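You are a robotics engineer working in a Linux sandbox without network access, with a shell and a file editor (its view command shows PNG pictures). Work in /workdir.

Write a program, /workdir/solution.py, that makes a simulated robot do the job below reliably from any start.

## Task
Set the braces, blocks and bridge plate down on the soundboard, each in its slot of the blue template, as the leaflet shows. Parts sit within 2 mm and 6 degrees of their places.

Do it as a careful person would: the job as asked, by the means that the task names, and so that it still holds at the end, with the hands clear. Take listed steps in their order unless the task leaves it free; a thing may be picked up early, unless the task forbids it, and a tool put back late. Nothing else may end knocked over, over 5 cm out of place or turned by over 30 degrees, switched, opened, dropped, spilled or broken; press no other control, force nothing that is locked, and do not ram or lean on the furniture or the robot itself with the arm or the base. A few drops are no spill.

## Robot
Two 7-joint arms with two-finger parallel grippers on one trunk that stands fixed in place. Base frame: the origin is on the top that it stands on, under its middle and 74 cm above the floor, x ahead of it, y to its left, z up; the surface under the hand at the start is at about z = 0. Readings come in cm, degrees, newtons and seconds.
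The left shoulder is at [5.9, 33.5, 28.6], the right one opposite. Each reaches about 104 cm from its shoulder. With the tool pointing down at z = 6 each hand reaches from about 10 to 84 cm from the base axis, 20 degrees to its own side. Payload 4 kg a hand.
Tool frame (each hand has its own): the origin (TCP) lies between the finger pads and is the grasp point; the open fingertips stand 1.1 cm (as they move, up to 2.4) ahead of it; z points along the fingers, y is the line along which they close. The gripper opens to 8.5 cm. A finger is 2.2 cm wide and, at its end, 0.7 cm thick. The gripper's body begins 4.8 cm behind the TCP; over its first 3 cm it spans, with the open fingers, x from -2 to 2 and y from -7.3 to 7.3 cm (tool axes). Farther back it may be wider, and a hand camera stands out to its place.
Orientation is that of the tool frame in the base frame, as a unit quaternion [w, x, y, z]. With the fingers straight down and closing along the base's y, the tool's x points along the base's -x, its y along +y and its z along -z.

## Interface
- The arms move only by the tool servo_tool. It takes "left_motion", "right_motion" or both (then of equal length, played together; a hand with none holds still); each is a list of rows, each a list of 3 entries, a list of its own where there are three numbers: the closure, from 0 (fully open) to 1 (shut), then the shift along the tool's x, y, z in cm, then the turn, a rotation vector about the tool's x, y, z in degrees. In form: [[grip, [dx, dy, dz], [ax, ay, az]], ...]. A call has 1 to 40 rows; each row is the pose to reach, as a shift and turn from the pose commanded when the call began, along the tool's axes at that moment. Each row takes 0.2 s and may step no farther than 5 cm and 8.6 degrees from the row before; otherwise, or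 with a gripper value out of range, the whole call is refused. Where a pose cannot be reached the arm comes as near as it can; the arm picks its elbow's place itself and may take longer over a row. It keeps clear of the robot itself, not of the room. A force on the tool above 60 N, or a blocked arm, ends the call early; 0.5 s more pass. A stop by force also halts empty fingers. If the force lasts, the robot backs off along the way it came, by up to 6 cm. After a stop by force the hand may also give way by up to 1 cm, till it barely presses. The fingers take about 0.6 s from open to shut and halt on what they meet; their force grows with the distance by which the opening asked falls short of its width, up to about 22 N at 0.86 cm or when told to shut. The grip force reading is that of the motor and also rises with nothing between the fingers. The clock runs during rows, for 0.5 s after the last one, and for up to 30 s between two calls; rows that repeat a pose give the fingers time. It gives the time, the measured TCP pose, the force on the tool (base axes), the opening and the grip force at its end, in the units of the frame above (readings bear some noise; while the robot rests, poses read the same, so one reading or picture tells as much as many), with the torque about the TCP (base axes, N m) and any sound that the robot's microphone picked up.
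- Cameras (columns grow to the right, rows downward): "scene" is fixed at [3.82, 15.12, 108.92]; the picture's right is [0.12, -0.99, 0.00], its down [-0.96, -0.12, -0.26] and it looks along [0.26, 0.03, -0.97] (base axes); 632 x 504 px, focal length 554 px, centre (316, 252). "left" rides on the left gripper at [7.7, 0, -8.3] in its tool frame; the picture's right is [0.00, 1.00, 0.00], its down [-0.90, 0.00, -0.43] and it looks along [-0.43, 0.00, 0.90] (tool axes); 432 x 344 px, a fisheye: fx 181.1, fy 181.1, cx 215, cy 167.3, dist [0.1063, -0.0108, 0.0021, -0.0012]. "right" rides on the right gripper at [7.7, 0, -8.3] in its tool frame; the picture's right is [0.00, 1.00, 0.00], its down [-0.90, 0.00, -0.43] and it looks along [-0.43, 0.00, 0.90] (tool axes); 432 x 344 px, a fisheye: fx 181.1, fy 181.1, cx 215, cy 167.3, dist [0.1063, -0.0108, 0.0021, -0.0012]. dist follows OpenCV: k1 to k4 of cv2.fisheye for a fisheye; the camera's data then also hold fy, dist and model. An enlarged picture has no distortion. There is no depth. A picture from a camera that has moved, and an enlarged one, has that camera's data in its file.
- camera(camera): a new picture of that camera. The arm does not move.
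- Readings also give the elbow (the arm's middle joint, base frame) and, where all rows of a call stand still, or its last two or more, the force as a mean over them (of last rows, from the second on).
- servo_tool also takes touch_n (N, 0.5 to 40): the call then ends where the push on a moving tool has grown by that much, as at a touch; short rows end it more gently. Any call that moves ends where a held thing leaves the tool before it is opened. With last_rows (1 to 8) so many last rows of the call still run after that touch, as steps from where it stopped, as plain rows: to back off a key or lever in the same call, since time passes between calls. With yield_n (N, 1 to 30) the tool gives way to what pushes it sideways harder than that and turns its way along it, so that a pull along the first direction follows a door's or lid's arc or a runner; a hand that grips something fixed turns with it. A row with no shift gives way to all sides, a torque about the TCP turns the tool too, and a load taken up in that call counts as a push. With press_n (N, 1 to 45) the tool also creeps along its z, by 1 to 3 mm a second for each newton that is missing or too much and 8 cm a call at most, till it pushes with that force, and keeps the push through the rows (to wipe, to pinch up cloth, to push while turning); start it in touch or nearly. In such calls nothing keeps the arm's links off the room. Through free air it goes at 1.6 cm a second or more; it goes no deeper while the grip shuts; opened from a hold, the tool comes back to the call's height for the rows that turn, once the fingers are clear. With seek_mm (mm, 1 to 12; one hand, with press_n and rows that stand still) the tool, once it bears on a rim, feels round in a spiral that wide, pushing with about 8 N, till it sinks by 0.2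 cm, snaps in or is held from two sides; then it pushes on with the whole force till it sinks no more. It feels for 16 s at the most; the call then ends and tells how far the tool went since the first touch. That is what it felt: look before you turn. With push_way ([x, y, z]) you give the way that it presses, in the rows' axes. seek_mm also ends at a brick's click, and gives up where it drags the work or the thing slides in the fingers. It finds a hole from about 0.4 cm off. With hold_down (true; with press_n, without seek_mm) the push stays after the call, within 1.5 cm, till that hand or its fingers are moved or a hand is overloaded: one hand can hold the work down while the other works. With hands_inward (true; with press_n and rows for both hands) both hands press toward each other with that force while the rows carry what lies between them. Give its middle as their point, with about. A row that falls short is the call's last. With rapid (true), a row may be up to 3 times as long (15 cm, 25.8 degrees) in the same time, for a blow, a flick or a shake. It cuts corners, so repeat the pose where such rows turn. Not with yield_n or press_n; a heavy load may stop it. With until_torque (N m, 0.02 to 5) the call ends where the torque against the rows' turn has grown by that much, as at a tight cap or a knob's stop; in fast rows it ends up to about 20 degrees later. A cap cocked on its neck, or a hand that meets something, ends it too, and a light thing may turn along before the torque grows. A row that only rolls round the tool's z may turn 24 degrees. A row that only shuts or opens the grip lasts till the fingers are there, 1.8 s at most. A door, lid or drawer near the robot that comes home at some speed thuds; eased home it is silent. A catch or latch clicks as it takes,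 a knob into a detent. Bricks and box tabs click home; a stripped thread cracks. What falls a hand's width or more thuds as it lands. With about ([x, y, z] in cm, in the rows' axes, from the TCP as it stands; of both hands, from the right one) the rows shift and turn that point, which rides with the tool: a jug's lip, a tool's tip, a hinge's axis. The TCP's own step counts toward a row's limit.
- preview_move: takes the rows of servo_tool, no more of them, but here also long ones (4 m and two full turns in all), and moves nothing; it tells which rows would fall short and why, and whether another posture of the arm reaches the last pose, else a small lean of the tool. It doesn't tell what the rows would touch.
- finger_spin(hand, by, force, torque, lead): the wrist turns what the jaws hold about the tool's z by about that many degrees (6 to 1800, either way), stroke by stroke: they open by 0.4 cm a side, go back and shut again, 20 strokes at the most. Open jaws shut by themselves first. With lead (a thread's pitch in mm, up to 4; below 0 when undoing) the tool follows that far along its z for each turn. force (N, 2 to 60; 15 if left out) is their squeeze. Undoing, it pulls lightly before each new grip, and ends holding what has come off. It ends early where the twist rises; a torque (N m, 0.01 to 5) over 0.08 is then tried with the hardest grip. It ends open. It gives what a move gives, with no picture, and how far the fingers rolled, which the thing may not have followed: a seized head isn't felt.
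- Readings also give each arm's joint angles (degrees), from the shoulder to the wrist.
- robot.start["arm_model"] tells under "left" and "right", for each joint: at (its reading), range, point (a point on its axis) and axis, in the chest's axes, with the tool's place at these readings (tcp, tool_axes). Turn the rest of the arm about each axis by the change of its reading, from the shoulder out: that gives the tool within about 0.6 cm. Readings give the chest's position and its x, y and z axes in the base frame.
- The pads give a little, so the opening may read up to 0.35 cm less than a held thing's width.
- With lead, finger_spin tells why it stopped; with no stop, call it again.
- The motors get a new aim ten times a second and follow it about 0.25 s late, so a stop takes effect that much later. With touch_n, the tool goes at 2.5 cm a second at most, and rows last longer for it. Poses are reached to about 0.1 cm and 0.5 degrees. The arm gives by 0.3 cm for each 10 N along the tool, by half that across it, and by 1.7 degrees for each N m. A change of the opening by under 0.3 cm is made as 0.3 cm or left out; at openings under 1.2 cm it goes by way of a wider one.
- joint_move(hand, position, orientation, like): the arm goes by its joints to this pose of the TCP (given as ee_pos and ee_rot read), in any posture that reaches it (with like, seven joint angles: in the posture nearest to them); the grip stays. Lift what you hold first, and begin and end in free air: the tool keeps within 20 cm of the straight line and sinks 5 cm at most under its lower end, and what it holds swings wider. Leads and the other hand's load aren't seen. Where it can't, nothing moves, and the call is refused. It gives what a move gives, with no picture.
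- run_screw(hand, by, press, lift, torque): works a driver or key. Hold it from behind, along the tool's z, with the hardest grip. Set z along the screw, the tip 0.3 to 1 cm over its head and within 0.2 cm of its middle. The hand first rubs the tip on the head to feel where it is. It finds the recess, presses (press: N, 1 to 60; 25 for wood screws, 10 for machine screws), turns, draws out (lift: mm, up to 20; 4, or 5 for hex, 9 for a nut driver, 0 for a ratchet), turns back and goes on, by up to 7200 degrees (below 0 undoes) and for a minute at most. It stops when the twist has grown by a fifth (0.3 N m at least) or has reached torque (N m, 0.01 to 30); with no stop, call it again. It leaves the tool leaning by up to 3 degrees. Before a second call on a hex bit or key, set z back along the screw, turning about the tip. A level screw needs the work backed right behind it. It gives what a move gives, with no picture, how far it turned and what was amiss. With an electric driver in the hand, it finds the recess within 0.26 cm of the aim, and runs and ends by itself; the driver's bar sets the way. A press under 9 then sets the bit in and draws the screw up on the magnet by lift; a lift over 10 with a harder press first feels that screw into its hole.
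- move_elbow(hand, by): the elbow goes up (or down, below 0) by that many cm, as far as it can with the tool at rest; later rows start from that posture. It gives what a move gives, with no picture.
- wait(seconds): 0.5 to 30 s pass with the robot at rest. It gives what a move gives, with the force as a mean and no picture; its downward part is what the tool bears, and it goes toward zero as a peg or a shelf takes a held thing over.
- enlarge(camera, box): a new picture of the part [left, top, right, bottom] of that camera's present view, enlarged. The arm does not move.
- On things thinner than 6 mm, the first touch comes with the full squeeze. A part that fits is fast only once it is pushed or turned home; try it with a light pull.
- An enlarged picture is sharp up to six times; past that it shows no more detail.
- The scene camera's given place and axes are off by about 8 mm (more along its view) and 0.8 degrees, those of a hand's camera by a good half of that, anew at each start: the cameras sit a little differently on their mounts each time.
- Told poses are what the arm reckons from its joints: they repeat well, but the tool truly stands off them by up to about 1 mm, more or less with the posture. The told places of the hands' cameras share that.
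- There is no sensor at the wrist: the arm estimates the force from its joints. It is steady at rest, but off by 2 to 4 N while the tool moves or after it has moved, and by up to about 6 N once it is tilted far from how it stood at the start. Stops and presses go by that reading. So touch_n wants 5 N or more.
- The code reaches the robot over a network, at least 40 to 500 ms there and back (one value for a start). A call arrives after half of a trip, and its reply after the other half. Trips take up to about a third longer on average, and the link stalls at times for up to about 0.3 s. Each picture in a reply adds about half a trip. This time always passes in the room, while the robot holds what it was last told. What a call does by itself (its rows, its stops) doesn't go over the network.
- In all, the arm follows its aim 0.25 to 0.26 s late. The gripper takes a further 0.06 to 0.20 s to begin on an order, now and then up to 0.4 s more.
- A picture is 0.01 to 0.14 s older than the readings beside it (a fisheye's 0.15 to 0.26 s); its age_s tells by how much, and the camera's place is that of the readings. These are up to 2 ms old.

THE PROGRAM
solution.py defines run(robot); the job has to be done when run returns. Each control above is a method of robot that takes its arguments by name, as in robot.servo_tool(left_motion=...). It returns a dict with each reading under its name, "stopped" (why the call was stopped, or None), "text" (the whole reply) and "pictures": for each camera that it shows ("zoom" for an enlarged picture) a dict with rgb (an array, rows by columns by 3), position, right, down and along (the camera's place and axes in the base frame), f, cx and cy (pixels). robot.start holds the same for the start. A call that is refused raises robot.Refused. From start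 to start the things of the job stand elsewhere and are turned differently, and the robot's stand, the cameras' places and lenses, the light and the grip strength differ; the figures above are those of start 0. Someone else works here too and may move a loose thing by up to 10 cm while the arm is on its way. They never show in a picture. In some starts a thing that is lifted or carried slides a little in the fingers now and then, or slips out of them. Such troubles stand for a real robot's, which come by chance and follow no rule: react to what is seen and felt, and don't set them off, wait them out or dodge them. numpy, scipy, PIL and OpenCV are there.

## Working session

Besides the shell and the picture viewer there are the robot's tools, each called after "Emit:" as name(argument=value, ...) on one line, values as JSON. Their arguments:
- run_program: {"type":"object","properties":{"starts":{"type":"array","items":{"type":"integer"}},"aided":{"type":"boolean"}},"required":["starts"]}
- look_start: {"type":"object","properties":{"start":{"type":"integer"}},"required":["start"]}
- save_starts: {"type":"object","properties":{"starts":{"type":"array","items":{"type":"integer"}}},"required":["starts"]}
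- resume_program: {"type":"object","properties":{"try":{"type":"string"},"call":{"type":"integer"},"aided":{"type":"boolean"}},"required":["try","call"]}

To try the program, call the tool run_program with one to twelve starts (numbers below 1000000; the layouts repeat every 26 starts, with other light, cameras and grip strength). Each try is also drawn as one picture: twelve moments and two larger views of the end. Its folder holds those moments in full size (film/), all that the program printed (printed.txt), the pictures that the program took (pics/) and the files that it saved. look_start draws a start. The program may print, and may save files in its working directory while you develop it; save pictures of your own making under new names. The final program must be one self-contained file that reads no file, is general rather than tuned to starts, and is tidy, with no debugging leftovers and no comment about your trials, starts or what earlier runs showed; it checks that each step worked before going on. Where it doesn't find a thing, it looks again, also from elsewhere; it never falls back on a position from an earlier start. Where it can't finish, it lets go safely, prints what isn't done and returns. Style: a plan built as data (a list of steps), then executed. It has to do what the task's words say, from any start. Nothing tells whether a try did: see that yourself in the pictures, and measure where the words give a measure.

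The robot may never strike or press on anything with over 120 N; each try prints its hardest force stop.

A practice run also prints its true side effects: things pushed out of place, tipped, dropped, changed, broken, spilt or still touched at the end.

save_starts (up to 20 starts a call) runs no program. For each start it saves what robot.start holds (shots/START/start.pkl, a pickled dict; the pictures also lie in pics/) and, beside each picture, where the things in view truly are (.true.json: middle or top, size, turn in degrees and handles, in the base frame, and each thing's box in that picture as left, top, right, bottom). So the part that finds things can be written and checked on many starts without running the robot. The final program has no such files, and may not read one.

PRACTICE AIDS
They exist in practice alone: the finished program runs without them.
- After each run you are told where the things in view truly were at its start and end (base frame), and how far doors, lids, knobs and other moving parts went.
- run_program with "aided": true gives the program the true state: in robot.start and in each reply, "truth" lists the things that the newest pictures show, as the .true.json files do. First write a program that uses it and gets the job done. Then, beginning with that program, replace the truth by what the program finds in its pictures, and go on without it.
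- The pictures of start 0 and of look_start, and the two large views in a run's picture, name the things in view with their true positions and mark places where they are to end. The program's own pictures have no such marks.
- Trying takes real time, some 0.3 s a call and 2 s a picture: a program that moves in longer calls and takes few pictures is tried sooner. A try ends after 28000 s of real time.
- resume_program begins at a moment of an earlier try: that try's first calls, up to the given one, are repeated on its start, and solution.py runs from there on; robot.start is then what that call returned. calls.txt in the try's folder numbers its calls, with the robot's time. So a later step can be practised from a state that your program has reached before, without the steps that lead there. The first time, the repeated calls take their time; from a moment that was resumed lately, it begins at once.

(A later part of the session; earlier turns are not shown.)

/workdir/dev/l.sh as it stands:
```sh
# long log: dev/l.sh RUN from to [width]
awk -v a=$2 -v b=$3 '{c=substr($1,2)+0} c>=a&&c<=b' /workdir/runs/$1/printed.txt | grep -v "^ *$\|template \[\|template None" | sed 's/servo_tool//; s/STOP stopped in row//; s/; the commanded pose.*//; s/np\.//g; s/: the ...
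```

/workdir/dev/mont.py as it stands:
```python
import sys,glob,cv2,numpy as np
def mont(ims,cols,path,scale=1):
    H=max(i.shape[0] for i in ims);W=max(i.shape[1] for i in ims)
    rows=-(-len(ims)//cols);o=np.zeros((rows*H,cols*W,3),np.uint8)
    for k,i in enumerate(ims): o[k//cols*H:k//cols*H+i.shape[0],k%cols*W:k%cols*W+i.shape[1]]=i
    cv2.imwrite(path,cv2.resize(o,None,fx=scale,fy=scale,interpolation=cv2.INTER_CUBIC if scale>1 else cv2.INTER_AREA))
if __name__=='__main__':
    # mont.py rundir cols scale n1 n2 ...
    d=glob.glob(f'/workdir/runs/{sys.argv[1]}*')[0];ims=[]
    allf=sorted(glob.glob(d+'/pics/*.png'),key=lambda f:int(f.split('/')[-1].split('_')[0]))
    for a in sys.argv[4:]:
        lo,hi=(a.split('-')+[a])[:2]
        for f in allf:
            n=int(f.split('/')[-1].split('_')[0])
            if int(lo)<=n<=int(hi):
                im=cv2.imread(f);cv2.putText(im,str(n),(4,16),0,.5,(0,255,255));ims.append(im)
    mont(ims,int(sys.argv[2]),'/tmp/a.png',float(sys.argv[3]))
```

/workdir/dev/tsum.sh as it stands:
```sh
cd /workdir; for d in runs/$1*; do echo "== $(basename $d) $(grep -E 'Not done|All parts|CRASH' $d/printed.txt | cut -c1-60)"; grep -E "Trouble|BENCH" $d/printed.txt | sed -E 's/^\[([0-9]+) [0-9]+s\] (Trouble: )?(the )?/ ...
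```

Emit:
run_program(starts=[114,115,116,117,118,119,120,121,122,123,124,125], aided=true)

```text
start 114: the program ran to its end; ended at 1202 s after 769 calls; force stops 0; side effects: none; picture: runs/047_start114/film.png
truly, at the start (base frame, cm): wide cross brace middle [39.7, 27.0, 0.8], turned 0.0 degrees; slim cross brace middle [40.4, 9.6, 0.8], turned 179.0 degrees; transverse bar middle [43.8, 20.7, 0.9], turned -9.0 degrees; long tone bar middle [45.8, 14.5, 0.7], turned 9.0 degrees; short tone bar middle [13.3, 10.9, 0.7], turned -15.0 degrees; short brace middle [30.3, 34.3, 0.7], turned 52.0 degrees; short brace middle [4.9, 7.4, 0.7], turned -105.0 degrees; short brace middle [51.9, 5.5, 0.7], turned 128.0 degrees; short brace middle [29.4, 16.1, 0.7], turned 115.0 degrees; short brace middle [31.2, 22.6, 0.7], turned 152.0 degrees; short brace middle [30.5, 39.3, 0.7], turned 128.0 degrees; neck block middle [13.6, 27.4, 2.5], turned 121.0 degrees; tail block middle [22.2, 22.1, 2.5], turned 47.0 degrees; bridge plate middle [40.9, 33.5, 1.1], turned -99.0 degrees; plate rest middle [40.9, 33.5, 0.4], turned -99.0 degrees; leaflet middle [64.1, 2.3, 13.3], turned -90.0 degrees
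truly, at the end (base frame, cm): wide cross brace middle [34.1, -9.6, 2.2], turned -45.0 degrees; slim cross brace middle [37.3, -9.6, 2.2], turned -135.0 degrees; transverse bar middle [35.7, -22.1, 2.3], turned 0.0 degrees; long tone bar middle [36.2, -1.5, 2.2], turned 12.0 degrees; short tone bar middle [34.3, 1.3, 2.2], turned 12.0 degrees; short brace middle [44.4, -6.5, 2.1], turned -45.0 degrees; short brace middle [27.1, -6.5, 2.1], turned -135.0 degrees; short brace middle [39.9, -19.2, 2.1], turned 90.0 degrees; short brace middle [31.5, -19.2, 2.1], turned 90.0 degrees; short brace middle [41.7, -9.2, 2.1], turned 135.0 degrees; short brace middle [29.7, -9.2, 2.1], turned 45.0 degrees; neck block middle [35.7, -25.3, 4.0], turned -90.0 degrees; tail block middle [35.7, 4.6, 4.0], turned -90.0 degrees; bridge plate middle [35.7, -5.8, 1.7], turned -90.0 degrees

start 115: the program ran to its end; ended at 1380 s after 819 calls; force stops 0; side effects: none; picture: runs/047_start115/film.png
truly, at the start (base frame, cm): wide cross brace middle [45.8, 27.3, 0.8], turned 177.0 degrees; slim cross brace middle [39.2, 23.6, 0.8], turned -1.0 degrees; transverse bar middle [43.4, 20.5, 0.9], turned -2.0 degrees; long tone bar middle [46.4, 14.9, 0.7], turned -10.0 degrees; short tone bar middle [45.2, 36.9, 0.7], turned 3.0 degrees; short brace middle [23.0, 24.9, 0.7], turned -10.0 degrees; short brace middle [30.0, 29.2, 0.7], turned 19.0 degrees; short brace middle [31.9, 10.3, 0.7], turned 175.0 degrees; short brace middle [52.1, 33.7, 0.7], turned -23.0 degrees; short brace middle [32.2, 33.1, 0.7], turned -45.0 degrees; short brace middle [17.7, 34.4, 0.7], turned -169.0 degrees; neck block middle [24.1, 35.6, 2.5], turned 0.0 degrees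; tail block middle [31.6, 16.2, 2.5], turned -34.0 degrees; bridge plate middle [42.6, 32.5, 1.1], turned -84.0 degrees; plate rest middle [42.6, 32.5, 0.4], turned -84.0 degrees; leaflet middle [64.1, 2.3, 13.3], turned -90.0 degrees
truly, at the end (base frame, cm): wide cross brace middle [34.1, -9.6, 2.2], turned -45.0 degrees; slim cross brace middle [37.3, -9.6, 2.2], turned -135.0 degrees; transverse bar middle [35.7, -22.1, 2.3], turned 0.0 degrees; long tone bar middle [36.2, -1.5, 2.2], turned 11.0 degrees; short tone bar middle [34.4, 1.3, 2.2], turned -168.0 degrees; short brace middle [31.5, -19.3, 2.1], turned 90.0 degrees; short brace middle [41.7, -9.2, 2.1], turned 135.0 degrees; short brace middle [39.8, -19.2, 2.1], turned 90.0 degrees; short brace middle [44.4, -6.4, 2.1], turned -45.0 degrees; short brace middle [29.7, -9.2, 2.1], turned -135.0 degrees; short brace middle [27.1, -6.4, 2.1], turned -135.0 degrees; neck block middle [35.7, -25.3, 4.0], turned 90.0 degrees; tail block middle [35.7, 4.6, 4.0], turned -90.0 degrees; bridge plate middle [35.7, -5.8, 1.7], turned -90.0 degrees

start 116: the program ran to its end; ended at 1056 s after 707 calls; force stops 0; side effects: none; picture: runs/047_start116/film.png
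truly, at the start (base frame, cm): wide cross brace middle [37.4, 26.2, 0.8], turned -6.0 degrees; slim cross brace middle [45.4, 38.2, 0.8], turned 7.0 degrees; transverse bar middle [40.5, 20.3, 0.9], turned 4.0 degrees; long tone bar middle [45.9, 16.6, 0.7], turned 5.0 degrees; short tone bar middle [14.4, 20.6, 0.7], turned -58.0 degrees; short brace middle [21.4, 28.2, 0.7], turned -119.0 degrees; short brace middle [31.3, 33.8, 0.7], turned -85.0 degrees; short brace middle [51.8, 7.1, 0.7], turned -72.0 degrees; short brace middle [30.8, 10.1, 0.7], turned -128.0 degrees; short brace middle [17.7, 11.8, 0.7], turned -34.0 degrees; short brace middle [46.9, 13.3, 0.7], turned 0.0 degrees; neck block middle [16.6, 36.0, 2.5], turned -141.0 degrees; tail block middle [25.9, 37.9, 2.5], turned -131.0 degrees; bridge plate middle [41.9, 31.8, 1.1], turned -83.0 degrees; leaflet middle [64.5, 4.2, 13.3], turned -90.0 degrees
truly, at the end (base frame, cm): wide cross brace middle [34.1, -9.6, 2.2], turned -45.0 degrees; slim cross brace middle [37.3, -9.5, 2.2], turned -135.0 degrees; transverse bar middle [35.7, -22.1, 2.3], turned 0.0 degrees; long tone bar middle [36.2, -1.5, 2.2], turned 11.0 degrees; short tone bar middle [34.5, 1.3, 2.2], turned -168.0 degrees; short brace middle [29.7, -9.2, 2.1], turned -135.0 degrees; short brace middle [27.0, -6.5, 2.1], turned -135.0 degrees; short brace middle [39.9, -19.2, 2.1], turned -90.0 degrees; short brace middle [31.5, -19.3, 2.1], turned -90.0 degrees; short brace middle [44.4, -6.5, 2.1], turned 135.0 degrees; short brace middle [41.7, -9.2, 2.1], turned -45.0 degrees; neck block middle [35.8, -25.2, 4.0], turned -90.0 degrees; tail block middle [35.7, 4.6, 4.0], turned 90.0 degrees; bridge plate middle [35.7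, -5.8, 1.7], turned -90.0 degrees

start 117: the program ran to its end; ended at 1084 s after 739 calls; force stops 0; side effects: none; picture: runs/047_start117/film.png
truly, at the start (base frame, cm): wide cross brace middle [17.2, 40.1, 0.8], turned 2.0 degrees; slim cross brace middle [39.9, 22.7, 0.8], turned 0.0 degrees; transverse bar middle [41.6, 18.1, 0.9], turned 1.0 degrees; long tone bar middle [41.5, 15.0, 0.7], turned 0.0 degrees; short tone bar middle [11.5, 14.7, 0.7], turned -7.0 degrees; short brace middle [27.4, 26.5, 0.7], turned -29.0 degrees; short brace middle [41.6, 37.0, 0.7], turned 33.0 degrees; short brace middle [43.6, 12.7, 0.7], turned -2.0 degrees; short brace middle [41.1, 27.6, 0.7], turned -127.0 degrees; short brace middle [33.0, 25.4, 0.7], turned -171.0 degrees; short brace middle [22.2, 19.3, 0.7], turned 84.0 degrees; neck block middle [17.3, 33.5, 2.5], turned -107.0 degrees; tail block middle [27.4, 17.1, 2.5], turned -138.0 degrees; bridge plate middle [50.5, 34.5, 1.1], turned -114.0 degrees; leaflet middle [64.1, 2.3, 13.3], turned -90.0 degrees; plate rest middle [50.5, 34.5, 0.4], turned -114.0 degrees
truly, at the end (base frame, cm): wide cross brace middle [34.1, -9.6, 2.2], turned -45.0 degrees; slim cross brace middle [37.3, -9.6, 2.2], turned -135.0 degrees; transverse bar middle [35.7, -22.0, 2.3], turned 0.0 degrees; long tone bar middle [36.2, -1.5, 2.2], turned 11.0 degrees; short tone bar middle [34.4, 1.3, 2.2], turned 12.0 degrees; short brace middle [29.7, -9.2, 2.1], turned -135.0 degrees; short brace middle [27.0, -6.5, 2.1], turned -134.0 degrees; short brace middle [39.9, -19.3, 2.1], turned -90.0 degrees; short brace middle [44.4, -6.5, 2.1], turned 135.0 degrees; short brace middle [41.7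, -9.2, 2.1], turned 135.0 degrees; short brace middle [31.5, -19.2, 2.1], turned -89.0 degrees; neck block middle [35.7, -25.3, 4.0], turned -91.0 degrees; tail block middle [35.7, 4.6, 4.0], turned -91.0 degrees; bridge plate middle [35.7, -5.8, 1.7], turned -90.0 degrees

start 118: the program ran to its end; ended at 2091 s after 1182 calls; force stops 1, the hardest at 60 N; side effects: none; picture: runs/047_start118/film.png
truly, at the start (base frame, cm): wide cross brace middle [17.1, 30.4, 0.8], turned -84.0 degrees; slim cross brace middle [35.4, 35.7, 0.8], turned 175.0 degrees; transverse bar middle [44.6, 32.3, 0.9], turned 0.0 degrees; long tone bar middle [45.4, 22.1, 0.7], turned -2.0 degrees; short tone bar middle [26.1, 19.5, 0.7], turned -4.0 degrees; short brace middle [52.0, 13.0, 0.7], turned 73.0 degrees; short brace middle [29.1, 51.1, 0.7], turned -75.0 degrees; short brace middle [41.5, 19.4, 0.7], turned 8.0 degrees; short brace middle [50.9, 47.5, 0.7], turned -86.0 degrees; short brace middle [24.7, 40.9, 0.7], turned 81.0 degrees; short brace middle [36.1, 46.3, 0.7], turned -47.0 degrees; neck block middle [33.3, 24.8, 2.5], turned -12.0 degrees; tail block middle [27.7, 25.2, 2.5], turned -128.0 degrees; bridge plate middle [45.6, 42.1, 1.1], turned -95.0 degrees; plate rest middle [45.6, 42.1, 0.4], turned -95.0 degrees; leaflet middle [64.5, 9.4, 13.3], turned -88.0 degrees
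truly, at the end (base frame, cm): wide cross brace middle [17.1, 30.4, 0.8], turned -84.0 degrees; slim cross brace middle [35.4, 35.7, 0.8], turned 175.0 degrees; transverse bar middle [44.6, 32.3, 0.9], turned 0.0 degrees; long tone bar middle [45.4, 22.1, 0.7], turned -2.0 degrees; short tone bar middle [26.0, 32.9, 0.7], turned 0.0 degrees; short brace middle [39.9, -9.2, 2.1], turned 90.0 degrees; short brace middle [44.4, 3.5, 2.1], turned -45.0 degrees; short brace middle [29.8, 0.8, 2.1], turned -135.0 degrees; short brace middle [41.7, 0.8, 2.1], turned -45.0 degrees; short brace middle [17.9, 9.3, 0.7], turned 179.0 degrees; short brace middle [31.6, -9.3, 2.1], turned -90.0 degrees; neck block middle [33.3, 24.8, 2.5], turned -12.0 degrees; tail block middle [27.7, 25.2, 2.5], turned -128.0 degrees; bridge plate middle [35.7, 4.2, 1.7], turned -90.0 degrees

start 119: the program ran to its end; ended at 918 s after 624 calls; force stops 0; side effects: none; picture: runs/047_start119/film.png
truly, at the start (base frame, cm): wide cross brace middle [42.2, 49.0, 0.8], turned 12.0 degrees; slim cross brace middle [39.7, 33.1, 0.8], turned 0.0 degrees; transverse bar middle [37.1, 24.0, 0.9], turned 26.0 degrees; long tone bar middle [11.5, 6.6, 0.7], turned -12.0 degrees; short tone bar middle [10.7, 21.6, 0.7], turned 0.0 degrees; short brace middle [25.7, 38.2, 0.7], turned -72.0 degrees; short brace middle [4.4, 25.2, 0.7], turned 14.0 degrees; short brace middle [11.2, 27.0, 0.7], turned -168.0 degrees; short brace middle [10.8, 16.1, 0.7], turned -105.0 degrees; short brace middle [51.6, 38.0, 0.7], turned -70.0 degrees; short brace middle [42.5, 36.8, 0.7], turned -91.0 degrees; neck block middle [20.6, 46.4, 2.5], turned 5.0 degrees; tail block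 middle [46.7, 19.9, 2.5], turned -7.0 degrees; bridge plate middle [38.2, 41.8, 1.1], turned -92.0 degrees; plate rest middle [38.2, 41.8, 0.4], turned -92.0 degrees; leaflet middle [63.2, 13.3, 13.3], turned -89.0 degrees
truly, at the end (base frame, cm): wide cross brace middle [34.1, 0.4, 2.2], turned -45.0 degrees; slim cross brace middle [37.3, 0.4, 2.2], turned -135.0 degrees; transverse bar middle [35.7, -12.1, 2.3], turned 0.0 degrees; long tone bar middle [36.2, 8.5, 2.2], turned 11.0 degrees; short tone bar middle [34.4, 11.3, 2.2], turned 12.0 degrees; short brace middle [27.0, 3.5, 2.1], turned -135.0 degrees; short brace middle [29.7, 0.8, 2.1], turned -135.0 degrees; short brace middle [31.6, -9.3, 2.1], turned 90.0 degrees; short brace middle [39.9, -9.3, 2.1], turned -90.0 degrees; short brace middle [44.3, 3.6, 2.1], turned -45.0 degrees; short brace middle [41.7, 0.8, 2.1], turned -45.0 degrees; neck block middle [35.7, -15.3, 4.0], turned -90.0 degrees; tail block middle [35.7, 14.6, 4.0], turned -90.0 degrees; bridge plate middle [35.7, 4.2, 1.7], turned -90.0 degrees

start 120: the program ran to its end; ended at 864 s after 603 calls; force stops 0; side effects: none; picture: runs/047_start120/film.png
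truly, at the start (base frame, cm): wide cross brace middle [39.4, 26.3, 0.8], turned 3.0 degrees; slim cross brace middle [38.4, 22.8, 0.8], turned -3.0 degrees; transverse bar middle [42.7, 18.9, 0.9], turned -4.0 degrees; long tone bar middle [44.4, 14.9, 0.7], turned 1.0 degrees; short tone bar middle [23.2, 30.3, 0.7], turned -85.0 degrees; short brace middle [13.1, 15.1, 0.7], turned 78.0 degrees; short brace middle [41.6, 38.6, 0.7], turned -73.0 degrees; short brace middle [14.4, 26.7, 0.7], turned -49.0 degrees; short brace middle [21.2, 19.5, 0.7], turned -14.0 degrees; short brace middle [14.1, 0.5, 0.7], turned 112.0 degrees; short brace middle [18.4, 3.8, 0.7], turned -144.0 degrees; neck block middle [4.3, 19.8, 2.5], turned 56.0 degrees; tail block middle [34.1, 11.9, 2.5], turned 77.0 degrees; bridge plate middle [39.8, 32.0, 1.1], turned -101.0 degrees; leaflet middle [63.6, 6.1, 13.3], turned -91.0 degrees; plate rest middle [39.8, 32.0, 0.4], turned -101.0 degrees
truly, at the end (base frame, cm): wide cross brace middle [34.1, -9.6, 2.2], turned -45.0 degrees; slim cross brace middle [37.4, -9.6, 2.2], turned -135.0 degrees; transverse bar middle [35.7, -22.1, 2.3], turned 0.0 degrees; long tone bar middle [36.1, -1.5, 2.2], turned 11.0 degrees; short tone bar middle [34.4, 1.3, 2.2], turned -168.0 degrees; short brace middle [44.4, -6.5, 2.1], turned -45.0 degrees; short brace middle [27.0, -6.5, 2.1], turned -134.0 degrees; short brace middle [29.7, -9.2, 2.1], turned -135.0 degrees; short brace middle [41.7, -9.2, 2.1], turned 135.0 degrees; short brace middle [31.6, -19.2, 2.1], turned -90.0 degrees; short brace middle [39.9, -19.3, 2.1], turned -90.0 degrees; neck block middle [35.7, -25.3, 4.0], turned -90.0 degrees; tail block middle [35.7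, 4.6, 4.0], turned 90.0 degrees; bridge plate middle [35.7, -5.8, 1.7], turned -90.0 degrees

start 121: the program ran to its end; ended at 816 s after 582 calls; force stops 0; side effects: none; picture: runs/047_start121/film.png
truly, at the start (base frame, cm): wide cross brace middle [38.2, 37.1, 0.8], turned 1.0 degrees; slim cross brace middle [37.2, 32.7, 0.8], turned -5.0 degrees; transverse bar middle [43.6, 27.2, 0.9], turned -2.0 degrees; long tone bar middle [42.1, 24.1, 0.7], turned 2.0 degrees; short tone bar middle [27.1, 47.0, 0.7], turned -12.0 degrees; short brace middle [5.7, 24.9, 0.7], turned -135.0 degrees; short brace middle [20.6, 39.9, 0.7], turned 70.0 degrees; short brace middle [25.2, 27.1, 0.7], turned 146.0 degrees; short brace middle [55.7, 29.8, 0.7], turned -77.0 degrees; short brace middle [29.5, 22.5, 0.7], turned 78.0 degrees; short brace middle [27.1, 40.0, 0.7], turned -12.0 degrees; neck block middle [9.8, 42.3, 2.5], turned -94.0 degrees; tail block middle [43.5, 20.0, 2.5], turned 68.0 degrees; bridge plate middle [39.7, 42.3, 1.1], turned -90.0 degrees; plate rest middle [39.7, 42.3, 0.4], turned -90.0 degrees; leaflet middle [62.5, 3.4, 13.3], turned -92.0 degrees
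truly, at the end (base frame, cm): wide cross brace middle [34.1, 0.4, 2.2], turned -45.0 degrees; slim cross brace middle [37.4, 0.4, 2.2], turned -135.0 degrees; transverse bar middle [35.7, -12.1, 2.3], turned 0.0 degrees; long tone bar middle [36.2, 8.5, 2.2], turned 11.0 degrees; short tone bar middle [34.3, 11.3, 2.2], turned -169.0 degrees; short brace middle [29.8, 0.8, 2.1], turned 45.0 degrees; short brace middle [27.0, 3.5, 2.1], turned 45.0 degrees; short brace middle [31.5, -9.3, 2.1], turned 90.0 degrees; short brace middle [41.7, 0.8, 2.1], turned -45.0 degrees; short brace middle [39.8, -9.2, 2.1], turned 90.0 degrees; short brace middle [44.4, 3.6, 2.1], turned -45.0 degrees; neck block middle [35.7, -15.3, 4.0], turned 90.0 degrees; tail block middle [35.7, 14.6, 4.0], turned 90.0 degrees; bridge plate middle [35.7, 4.2, 1.7], turned -90.0 degrees

start 122: the program ran to its end; ended at 1261 s after 748 calls; force stops 0; side effects: none; picture: runs/047_start122/film.png
truly, at the start (base frame, cm): wide cross brace middle [39.7, 27.0, 0.8], turned 0.0 degrees; slim cross brace middle [31.1, 37.2, 0.8], turned -175.0 degrees; transverse bar middle [42.9, 14.9, 0.9], turned -159.0 degrees; long tone bar middle [34.0, 21.8, 0.7], turned -170.0 degrees; short tone bar middle [18.7, 14.0, 0.7], turned 156.0 degrees; short brace middle [51.0, 7.8, 0.7], turned -33.0 degrees; short brace middle [49.3, 39.8, 0.7], turned 135.0 degrees; short brace middle [30.3, 15.0, 0.7], turned 151.0 degrees; short brace middle [55.0, 31.1, 0.7], turned -98.0 degrees; short brace middle [19.1, 27.1, 0.7], turned -75.0 degrees; short brace middle [27.4, 11.1, 0.7], turned 2.0 degrees; neck block middle [12.4, 25.8, 2.5], turned 70.0 degrees; tail block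 middle [28.2, 30.4, 2.5], turned 97.0 degrees; bridge plate middle [39.3, 31.4, 1.1], turned -77.0 degrees; leaflet middle [64.1, 2.3, 13.3], turned -90.0 degrees; plate rest middle [39.3, 31.4, 0.4], turned -77.0 degrees
truly, at the end (base frame, cm): wide cross brace middle [34.1, -9.6, 2.2], turned -45.0 degrees; slim cross brace middle [37.3, -9.5, 2.2], turned -135.0 degrees; transverse bar middle [35.7, -22.1, 2.3], turned -180.0 degrees; long tone bar middle [36.2, -1.5, 2.2], turned -169.0 degrees; short tone bar middle [34.4, 1.3, 2.2], turned -168.0 degrees; short brace middle [39.9, -19.3, 2.1], turned -90.0 degrees; short brace middle [27.0, -6.5, 2.1], turned -135.0 degrees; short brace middle [41.7, -9.2, 2.1], turned 135.0 degrees; short brace middle [44.4, -6.4, 2.1], turned -45.0 degrees; short brace middle [29.8, -9.2, 2.1], turned -135.0 degrees; short brace middle [31.5, -19.3, 2.1], turned -90.0 degrees; neck block middle [35.7, -25.3, 4.0], turned -90.0 degrees; tail block middle [35.7, 4.6, 4.0], turned -89.0 degrees; bridge plate middle [35.7, -5.8, 1.7], turned -90.0 degrees

start 123: the program ran to its end; ended at 1558 s after 892 calls; force stops 0; side effects: none; picture: runs/047_start123/film.png
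truly, at the start (base frame, cm): wide cross brace middle [36.8, 26.6, 0.8], turned -1.0 degrees; slim cross brace middle [39.4, 22.6, 0.8], turned 3.0 degrees; transverse bar middle [43.9, 19.3, 0.9], turned 0.0 degrees; long tone bar middle [44.3, 15.2, 0.7], turned -2.0 degrees; short tone bar middle [27.7, 35.7, 0.7], turned -26.0 degrees; short brace middle [21.8, 22.6, 0.7], turned -57.0 degrees; short brace middle [26.6, 17.6, 0.7], turned -17.0 degrees; short brace middle [53.0, 37.3, 0.7], turned -134.0 degrees; short brace middle [40.2, 38.2, 0.7], turned -66.0 degrees; short brace middle [17.4, 8.0, 0.7], turned 53.0 degrees; short brace middle [40.1, 8.6, 0.7], turned -167.0 degrees; neck block middle [22.6, 30.2, 2.5], turned 91.0 degrees; tail block middle [15.9, 28.9, 2.5], turned 0.0 degrees; bridge plate middle [43.0, 32.3, 1.1], turned -78.0 degrees; plate rest middle [43.0, 32.3, 0.4], turned -78.0 degrees; leaflet middle [63.1, -1.6, 13.3], turned -90.0 degrees
truly, at the end (base frame, cm): wide cross brace middle [34.1, -9.6, 2.2], turned -45.0 degrees; slim cross brace middle [37.3, -9.6, 2.2], turned -135.0 degrees; transverse bar middle [35.7, -22.1, 2.3], turned 0.0 degrees; long tone bar middle [36.2, -1.5, 2.2], turned -168.0 degrees; short tone bar middle [34.5, 1.3, 2.2], turned -169.0 degrees; short brace middle [41.6, -9.2, 2.1], turned -45.0 degrees; short brace middle [31.6, -19.2, 2.1], turned -90.0 degrees; short brace middle [44.4, -6.5, 2.1], turned -45.0 degrees; short brace middle [29.8, -9.2, 2.1], turned -135.0 degrees; short brace middle [39.9, -19.3, 2.1], turned 90.0 degrees; short brace middle [27.0, -6.4, 2.1], turned 45.0 degrees; neck block middle [35.8, -25.2, 4.0], turned -90.0 degrees; tail block middle [35.7,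 4.6, 4.0], turned -90.0 degrees; bridge plate middle [35.7, -5.8, 1.7], turned -90.0 degrees

start 124: the program ran to its end; ended at 1694 s after 880 calls; force stops 0; side effects: none; picture: runs/047_start124/film.png
truly, at the start (base frame, cm): wide cross brace middle [32.8, 26.8, 0.8], turned 1.0 degrees; slim cross brace middle [36.7, 22.4, 0.8], turned 4.0 degrees; transverse bar middle [45.5, 18.4, 0.9], turned -4.0 degrees; long tone bar middle [45.1, 15.5, 0.7], turned 0.0 degrees; short tone bar middle [22.8, 40.5, 0.7], turned 173.0 degrees; short brace middle [26.1, 32.0, 0.7], turned 8.0 degrees; short brace middle [42.6, 10.0, 0.7], turned -165.0 degrees; short brace middle [20.2, 17.4, 0.7], turned -46.0 degrees; short brace middle [49.6, 10.4, 0.7], turned 157.0 degrees; short brace middle [29.1, 14.2, 0.7], turned -161.0 degrees; short brace middle [34.8, 14.7, 0.7], turned 161.0 degrees; neck block middle [13.4, 5.7, 2.5], turned -139.0 degrees; tail block middle [50.7, 31.9, 2.5], turned 59.0 degrees; bridge plate middle [36.2, 34.9, 1.1], turned -91.0 degrees; plate rest middle [36.2, 34.9, 0.4], turned -91.0 degrees; leaflet middle [64.9, 3.5, 13.3], turned -90.0 degrees
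truly, at the end (base frame, cm): wide cross brace middle [34.1, -9.6, 2.2], turned -45.0 degrees; slim cross brace middle [37.2, -9.6, 2.2], turned -135.0 degrees; transverse bar middle [35.7, -22.1, 2.3], turned 0.0 degrees; long tone bar middle [36.2, -1.5, 2.2], turned 12.0 degrees; short tone bar middle [34.5, 1.3, 2.2], turned 12.0 degrees; short brace middle [27.0, -6.5, 2.1], turned -135.0 degrees; short brace middle [39.9, -19.2, 2.1], turned 90.0 degrees; short brace middle [29.8, -9.2, 2.1], turned -135.0 degrees; short brace middle [41.7, -9.2, 2.1], turned 135.0 degrees; short brace middle [31.5, -19.3, 2.1], turned 90.0 degrees; short brace middle [44.4, -6.5, 2.1], turned 135.0 degrees; neck block middle [35.7, -25.3, 4.0], turned -90.0 degrees; tail block middle [35.7, 4.6, 4.0], turned -90.0 degrees; bridge plate middle [35.7, -5.8, 1.7], turned -90.0 degrees

start 125: the program ran to its end; ended at 1094 s after 694 calls; force stops 0; side effects: none; picture: runs/047_start125/film.png
truly, at the start (base frame, cm): wide cross brace middle [40.9, 36.9, 0.8], turned 3.0 degrees; slim cross brace middle [38.8, 31.9, 0.8], turned -1.0 degrees; transverse bar middle [44.2, 27.9, 0.9], turned -4.0 degrees; long tone bar middle [34.8, 51.2, 0.7], turned 11.0 degrees; short tone bar middle [57.2, 44.7, 0.7], turned 170.0 degrees; short brace middle [17.7, 25.2, 0.7], turned -71.0 degrees; short brace middle [21.0, 36.9, 0.7], turned -17.0 degrees; short brace middle [15.4, 14.2, 0.7], turned 158.0 degrees; short brace middle [38.0, 22.0, 0.7], turned 60.0 degrees; short brace middle [22.1, 30.6, 0.7], turned 155.0 degrees; short brace middle [15.9, 30.8, 0.7], turned -144.0 degrees; neck block middle [31.7, 24.0, 2.5], turned -22.0 degrees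; tail block middle [24.8, 45.4, 2.5], turned 12.0 degrees; bridge plate middle [38.6, 42.8, 1.1], turned -93.0 degrees; plate rest middle [38.6, 42.8, 0.4], turned -93.0 degrees; leaflet middle [63.9, 12.6, 13.3], turned -91.0 degrees
truly, at the end (base frame, cm): wide cross brace middle [34.1, 0.4, 2.2], turned -45.0 degrees; slim cross brace middle [37.3, 0.4, 2.2], turned -135.0 degrees; transverse bar middle [35.7, -12.1, 2.3], turned 0.0 degrees; long tone bar middle [36.2, 8.5, 2.2], turned 11.0 degrees; short tone bar middle [34.4, 11.3, 2.2], turned -168.0 degrees; short brace middle [41.7, 0.8, 2.1], turned -45.0 degrees; short brace middle [27.0, 3.5, 2.1], turned -135.0 degrees; short brace middle [31.5, -9.2, 2.1], turned -90.0 degrees; short brace middle [39.9, -9.3, 2.1], turned 90.0 degrees; short brace middle [44.4, 3.5, 2.1], turned 135.0 degrees; short brace middle [29.7, 0.8, 2.1], turned 45.0 degrees; neck block middle [35.7, -15.3, 4.0], turned -90.0 degrees; tail block middle [35.7, 14.6, 4.0], turned 90.0 degrees; bridge plate middle [35.7, 4.2, 1.7], turned -90.0 degrees
```

```bash
cd /workdir; sh dev/tsum.sh 047; for d in runs/047_start*/; do grep -E "gauge" $d/printed.txt | awk '$NF>1.4||$NF<-1.4{printf "%s ", $NF}'; echo -n "| "; done
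```

```text
== 047_start114 [769 444s] All parts sit in their slots.
235 sb slipped|305 sb slipped|
== 047_start115 [819 538s] All parts sit in their slots.
457 short-t slipped|484 short-t DRAG|502 short-t DRAG|523 short-t DRAG|541 short-t DRAG|562 short-t DRAG|580 short-t DRAG|598 short-t DRAG|
== 047_start116 [707 410s] All parts sit in their slots.
273 sb slipped|648 neck MOVED|
== 047_start117 [739 412s] All parts sit in their slots.
128 NOROOM sb|475 short-t LOOK|629 fingers missed the neck|658 fingers missed the neck|687 fingers missed the neck|
== 047_start118 [1181 808s] Not done: bridge plate, short brace, wide cross 
75 fingers missed the bridge plate|100 fingers missed the bridge plate|191 sb MOVED|371 sb MOVED|384 sb MOVED|391 sb MOVED|402 sb MOVED|412 sb DRAG|470 other hand missed the sb|473 sb slipped|503 bridge plate has come out of its slot|529 fingers missed the bridge plate|555 fingers missed the bridge plate|582 fingers missed the bridge plate|609 fingers met something at the bridge plate|624 NOROOM sb|700 sb MOVED|707 sb MOVED|711 sb MOVED|718 sb MOVED|725 sb DRAG|754 bridge plate has come out of its slot|779 fingers missed the bridge plate|788 bridge plate MOVED|810 fingers missed the bridge plate|837 fingers missed the bridge plate|854 bridge plate DRAG|910 fingers missed the bridge plate|919 bridge plate MOVED|941 fingers missed the bridge plate|967 fingers missed the bridge plate|985 bridge plate DRAG|1036 fingers missed the bridge plate|1063 fingers missed the bridge plate|1089 fingers missed the bridge plate|1107 fingers met something at the bridge plate|1124 bridge plate DRAG|1178 fingers met something at the bridge plate|
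== 047_start119 [624 355s] All parts sit in their slots.

== 047_start120 [601 331s] All parts sit in their slots.

== 047_start121 [580 303s] All parts sit in their slots.

== 047_start122 [748 438s] All parts sit in their slots.
281 sb slipped|619 neck slipped|682 neck slipped|
== 047_start123 [892 563s] All parts sit in their slots.
156 NOROOM sb|244 sb slipped|291 NOROOM sb|308 fingers missed the sb|377 sb MOVED|380 sb MOVED|407 sb DRAG|521 wide LOOK|815 neck does not sit in its slot|
== 047_start124 [880 585s] All parts sit in their slots.
320 wide MOVED|425 slim does not sit in its slot|451 wide has come out of its slot|752 tail NOGO|835 NOROOM neck|
== 047_start125 [694 411s] All parts sit in their slots.
430 long-t slipped|
1.9 | | -2.6 2.2 | | 2.3 | | | | 3.6 | 2.2 5.5 | -1.6 4.7 | 1.7 | 
```

```bash
cd /workdir; sh dev/l.sh 047_start118 50 135 140 | grep -v "touch_n': 5" ; echo ...;  sh dev/l.sh 047_start118 355 560 140 | grep -v "touch_n': 5\|again"
```

```text
[52 79s]    examined [51.51 41.07] 12 [3.4, 23.8]
[55 82s]    examined [19.54 35.44] 14 []
[55 82s] STEP 0 bridge plate 14
[58 84s] take bridge plate [45.78 42.14  0.8 ] -3.8 left cost 0.0 lean [-0.  0.] x 0.0 open 3.8
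[60 86s]    again [-1.8  0.6  0. ] mm [ 0.    0.   -1.55] deg
[66 88s]    felt 1.08
[68 89s]    again [-0.3 -0.   0. ] mm [0.   0.   0.18] deg
[74 90s]    grip missed: 0.00 for 2.40
[75 90s]    near [45.57 42.21  1.05]
[75 90s] Trouble: the fingers missed the bridge plate.
[76 91s] STEP 0 bridge plate 13
[79 92s]    discovered bridge plate [45.89 42.1   0.8 ] -4.9 0.72
[79 92s]    examined [44.73 43.83] 14 []
[81 93s] take bridge plate [45.89 42.1   0.8 ] -4.9 left cost 0.0 lean [-0.  0.] x 0.0 open 3.8
[83 94s]    again [-2.9  1.   0. ] mm [ 0.    0.   -0.39] deg
[89 96s]    felt 1.22
[91 97s]    again [-0.1 -0.3  0. ] mm [ 0.    0.   -0.06] deg
[99 98s]    grip missed: 0.00 for 2.40
[100 99s]    near [45.6  42.19  1.05]
[100 99s] Trouble: the fingers missed the bridge plate.
[101 99s] STEP 0 bridge plate 13
[104 100s]    discovered bridge plate [45.64 42.21  0.8 ] -4.9 0.72
[104 100s]    examined [44.73 43.83] 14 []
[107 103s] take bridge plate [45.64 42.21  0.8 ] -4.9 left cost 0.0 lean [0. 0.] x -0.0 open 3.8
[109 104s]    again [0.3 0.1 0. ] mm [ 0.    0.   -0.39] deg
[115 106s]    felt 0.02
[117 107s]    again [0.1 0.2 0. ] mm [ 0.   0.  -0.1] deg
[124 109s]    took w=2.42
[130 116s]    held [-0.3  0.2  0. ] mm [-0.    0.   -0.26] deg
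...
[356 244s]    gauge -0.1
[362 246s]    insert True [-0.   0.2 -0.1] mm [0.23 0.34 0.29] deg dz 0.1 [ 1.1 -1.1  3.9]
[367 248s]    seated? [True_]
[367 248s] STEP 6 short brace 8
[371 250s]    near [24.67 40.92  0.65]
[371 250s] Trouble: the short brace is not where it was.
[371 250s] STEP 6 short brace 8
[374 251s] facing short brace [24.71 40.88  0.  ] -99.1 
[375 253s] REFUSED joint_move it found no way there; nothing moved left [  0. -20.   0.  75.   0.  90.   0.] from [  2.2   8.5   0.2 123.3  
[382 256s] take short brace [24.71 40.88  0.  ] -99.1 right cost 1.2 lean [-12.   0.] x 0.1 open 2.0
[384 258s]    discovered short brace [24.12 41.72  0.  ] 78.4 0.95
[384 258s]    near [24.71 40.88  0.65]
[384 258s] Trouble: the short brace is not where it was.
[384 258s] STEP 6 short brace 8
[391 263s]    near [24.66 40.9   0.65]
[391 263s] Trouble: the short brace is not where it was.
[391 263s] STEP 6 short brace 8
[394 264s] facing short brace [24.7 40.9  0. ] -99.6 
[400 268s] take short brace [24.7 40.9  0. ] -99.6 right cost 1.2 lean [-12.   0.] x 0.1 open 2.0
[402 270s]    discovered short brace [24.14 41.71  0.  ] 78.4 0.94
[402 271s]    near [24.7  40.9   0.65]
[402 271s] Trouble: the short brace is not where it was.
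[402 271s] STEP 6 short brace 8
[402 275s]    after all False
[402 290s] rub left [24.4  41.66  4.26] [10.  0.  0.]
[412 300s]    near [24.14 41.71  0.65]
[412 300s] Trouble: the short brace had to be dragged clear.
[416 303s]    overview -++++-
[419 305s]    overview +?++++
[422 307s]    seated? [True_]
[425 309s]    seated? [True_]
[428 310s]    seated? [True_]
[428 310s] STEP 6 short brace 7
[432 313s]    discovered short brace FALLEN1 [25.29 40.78  0.  ] 79.2 0.84
[432 313s]    examined [24.14 41.71] 8 []
[438 322s] take short brace FALLEN1 [25.29 40.78  0.  ] 79.2 right cost 1.2 lean [12. -0.] x -0.1 open 2.7
[446 327s]    felt 0.01
[458 332s]    took w=1.33
[458 332s] hand over at [36.8   6.51 13.22] taker cost 3.0 w 3.4
[468 342s]      {}  1 (right hand): the held thing left the tool
[468 342s]    grip missed: 2.38 for 3.40
[470 343s] Trouble: the other hand missed the short brace.
[470 344s] set down short brace FALLEN1 [17.  6.  0.] 0.0
[473 348s]    near [19.81  9.03 12.18]
[473 348s] Trouble: the short brace slipped out of the fingers.
[477 349s]    overview ------
[481 352s]    overview -?+---
[484 354s]    seated? [True_]
[487 355s]    seated? [False_]
[490 357s]    seated? [True_]
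[493 358s]    seated? [True_]
[496 359s]    seated? [True_]
[499 361s]    seated? [True_]
[503 362s]    seated? [True_]
[503 362s] Trouble: the bridge plate has come out of its slot.
[506 364s]    discovered bridge plate [36.1   3.58  1.85] -2.2 0.73
[506 365s]    discovered short brace FALLEN1 [32.83 18.45  0.78] 48.8 0.89
[506 365s]    examined [35.78  4.23] 9 []
[506 365s] STEP 0 bridge plate 9
[509 370s] take bridge plate [36.1   3.58  1.85] -2.2 right cost 0.0 lean [0. 0.] x -0.0 open 3.8
[517 375s]    felt -0.40
[528 379s]    grip missed: 0.00 for 2.40
[529 380s]    near [34.98  3.57  2.1 ]
[529 380s] Trouble: the fingers missed the bridge plate.
[530 380s] STEP 0 bridge plate 8
[533 382s]    discovered bridge plate [35.35  4.23  1.85] -2.0 0.74
[533 382s]    examined [34.98  3.57] 9 []
[535 386s] take bridge plate [35.35  4.23  1.85] -2.0 right cost 0.0 lean [0. 0.] x -0.0 open 3.8
[543 390s]    felt -0.40
[552 394s]      {}  1 (right hand): the held thing left the tool
[554 395s]    grip missed: 0.00 for 2.40
[555 395s]    near [35.01  3.58  2.1 ]
[555 395s] Trouble: the fingers missed the bridge plate.
[556 395s] STEP 0 bridge plate 8
[559 397s]    discovered bridge plate [35.37  4.19  1.85] -2.5 0.73
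[559 397s]    examined [35.01  3.58] 9 []
```

```bash
cd /workdir; sh dev/l.sh 047_start118 0 50 200 | head -20; sh dev/l.sh 047_start118 560 760 140 | grep -v "touch_n': 5\|again\|STEP\|near\|examined" | head -70; grep -n "60 N\|above\|N " runs/047_start118/printed.txt | grep -i "stop" | head
```

```text
[16 29s] calibrated right True [-0.2  -0.25  1.01] [-0.96 -1.67  2.31] [35.03 -0.91  1.85] -92.7 4
[31 56s] calibrated left True [-0.15  0.42  0.29] [-0.24 -0.36  0.18] [35.78 -1.18  1.85] -89.9 6
[34 61s]    examined [34.94 23.74] 8 [10.4, 3.4, 23.8]
[37 64s]    examined [42.82 18.66] 8 [10.4, 3.4, 23.8]
[40 67s]    examined [38.62 14.24] 8 [10.4, 3.4, 23.8]
[43 72s]    examined [43.43 33.4 ] 11 [3.4, 23.8]
[46 75s]    examined [34.94 23.74] 11 [3.4, 23.8]
[49 77s]    examined [43.43 33.4 ] 11 [3.4, 23.8]
[562 402s] take bridge plate [35.37  4.19  1.85] -2.5 right cost 0.0 lean [-0.  0.] x 0.0 open 3.8
[570 406s]    felt -0.41
[581 409s]    grip missed: 0.00 for 2.40
[582 410s] Trouble: the fingers missed the bridge plate.
[586 411s]    discovered bridge plate [36.26  4.66  1.85] -5.8 0.75
[586 412s]    discovered tail block [29.47 25.99  0.  ] 137.5 0.82
[595 418s]    discovered neck block [33.35 24.87  0.  ] 78.8 0.81
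[595 418s]    discovered short tone bar [26.12 19.53  0.  ] -4.1 0.84
[597 422s] take bridge plate [36.11  4.97  1.85] -4.6 left cost 0.0 lean [0. 0.] x -0.0 open 3.8
[605 426s]    felt -0.41
[609 427s]      {'touch_n': 7}  2 (left hand)
[609 427s] Trouble: the fingers met something at the bridge plate.
[613 429s]    discovered bridge plate [36.15  4.12  1.85] 0.9 0.74
[616 433s]    seated? [True_]
[619 435s]    seated? [True_]
[619 435s]    after all True
[622 440s] take short brace FALLEN1 [31.69 18.93  0.62] 58.6 left cost 3.5 lean [32. -0.] x -0.2 open 2.3
[624 441s] Trouble: there is no room for the fingers at the short brace.
[628 450s] take short tone bar [26.1  19.46  0.  ] -4.4 left cost 1.9 lean [-12.   0.] x -1.4 open 1.3
[644 456s]    took w=0.59
[644 456s] set down short tone bar [26. 33.  0.] 0.0
[653 464s] take short brace FALLEN1 [31.6  18.72  0.69] 57.5 left cost 3.5 lean [32. -0.] x -0.2 open 2.0
[662 468s]    felt 0.13
[674 472s]    took w=1.33
[674 472s] hand over at [30.74  9.61 13.34] taker cost 3.6 w 3.4
[687 482s] set down short brace [17.  9.  0.] 0.0
[700 491s] Trouble: the short brace is not where it was.
[703 493s] facing short brace [18.55  9.13  0.  ] -3.6 
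[705 493s] take short brace [18.55  9.13  0.  ] -3.6 right cost 0.0 lean [-0.  0.] x 0.0 open 2.0
[707 495s]    discovered short brace [17.8   9.82  0.  ] -3.4 0.95
[707 495s] Trouble: the short brace is not where it was.
[711 498s] Trouble: the short brace is not where it was.
[714 500s] facing short brace [15.68  9.75  0.  ] -5.0 
[716 501s] take short brace [15.68  9.75  0.  ] -5.0 right cost 0.0 lean [0. 0.] x -0.0 open 2.0
[718 502s]    discovered short brace [16.2   8.63  0.  ] 175.9 0.96
[718 502s] Trouble: the short brace is not where it was.
[718 502s]    after all False
[718 514s] rub right [16.2   8.63  4.03] [1. 0. 0.]
[725 523s] Trouble: the short brace had to be dragged clear.
[728 525s]    overview ------
[732 528s]    overview ?+--+-
[735 530s]    seated? [True_]
[738 531s]    seated? [True_]
[741 533s]    seated? [True_]
[744 534s]    seated? [True_]
[748 536s]    seated? [True_]
[751 539s]    seated? [True_]
[754 540s]    seated? [False_]
[754 540s] Trouble: the bridge plate has come out of its slot.
[757 542s]    discovered bridge plate [35.89  4.71  1.85] -3.6 0.74
[757 542s]    discovered short brace [18.68 10.79  0.  ] 177.6 0.88
[759 547s] take bridge plate [35.89  4.71  1.85] -3.6 right cost 0.0 lean [-0.  0.] x 0.0 open 3.8
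404:[1035 719s]     servo_tool {} STOP stopped in row 1 (right hand): the force on the tool passed its limit at 60 N (the reading
```

```bash
cd /workdir; cat dev/lg.py; python3 dev/lg.py 047_start118 4 0.9 371 384 416 419 477 481 484 487 && echo ok
```

```text
import pickle,sys,glob
sys.path.insert(0,'/workdir');sys.path.insert(0,'/workdir/dev')
exec(''.join(open(f).read() for f in sorted(glob.glob('/workdir/src/[0-9]*.py'))))
from mont import mont
np.set_printoptions(precision=2,suppress=True,linewidth=220)
SH={s.shape.name:s.shape for s in PLAN}
def rundir(run):
    return sorted(glob.glob(f'/workdir/runs/{run}*'))[0]
def load(run):
    out={}
    for e in pickle.load(open(rundir(run)+'/log.pkl','rb')):
        c=Camera.__new__(Camera);c.offset,c.gains=e['offset'],e['gains']
        v=View(e['picture'],c,e['tool']);v.hidden=np.unpackbits(e['hidden'])[:v.rgb[...,0].size].reshape(v.rgb.shape[:2]);v.e=e;out[e['call']]=v
    return out
def img(v,mask=True):
    im=v.rgb.clip(0,255).astype(np.uint8)[...,::-1].copy()
    if mask: im[(grown(v.hidden,1)-v.hidden)>0]=(255,0,255)
    cv2.putText(im,str(v.e['call']),(4,16),0,.5,(0,255,255));return im
def draw(im,v,corners,col=(0,255,0)):
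    cv2.polylines(im,[(v.outline(corners).clip(-9999,9999)*8).astype(np.int32)],True,col,1,cv2.LINE_AA,3)
def dots(im,px,col=(0,0,255)):
    for p in px: cv2.circle(im,tuple((p*8).astype(int).tolist()),8,col,-1,cv2.LINE_AA,3)
if __name__=='__main__' and sys.argv[0].endswith('lg.py'):
    V=load(sys.argv[1]);ims=[]
    for a in sys.argv[4:]:
        lo,hi=(a.split('-')+[a])[:2]
        for k,v in V.items():
            if int(lo)<=k<=int(hi):
                im=img(v);ims.append(im)
                if v.e['load']: draw(im,v,move(v.tool@v.e['held'],SH[v.e['load']].corners))
                for n,f,*_ in v.e["loose"]:
                    if local(v.eye,f[:3,3])[2]>5: draw(im,v,move(f,SH[n].corners),(255,255,0))
    mont(ims,int(sys.argv[2]),'/tmp/a.png',float(sys.argv[3]))
ok
```

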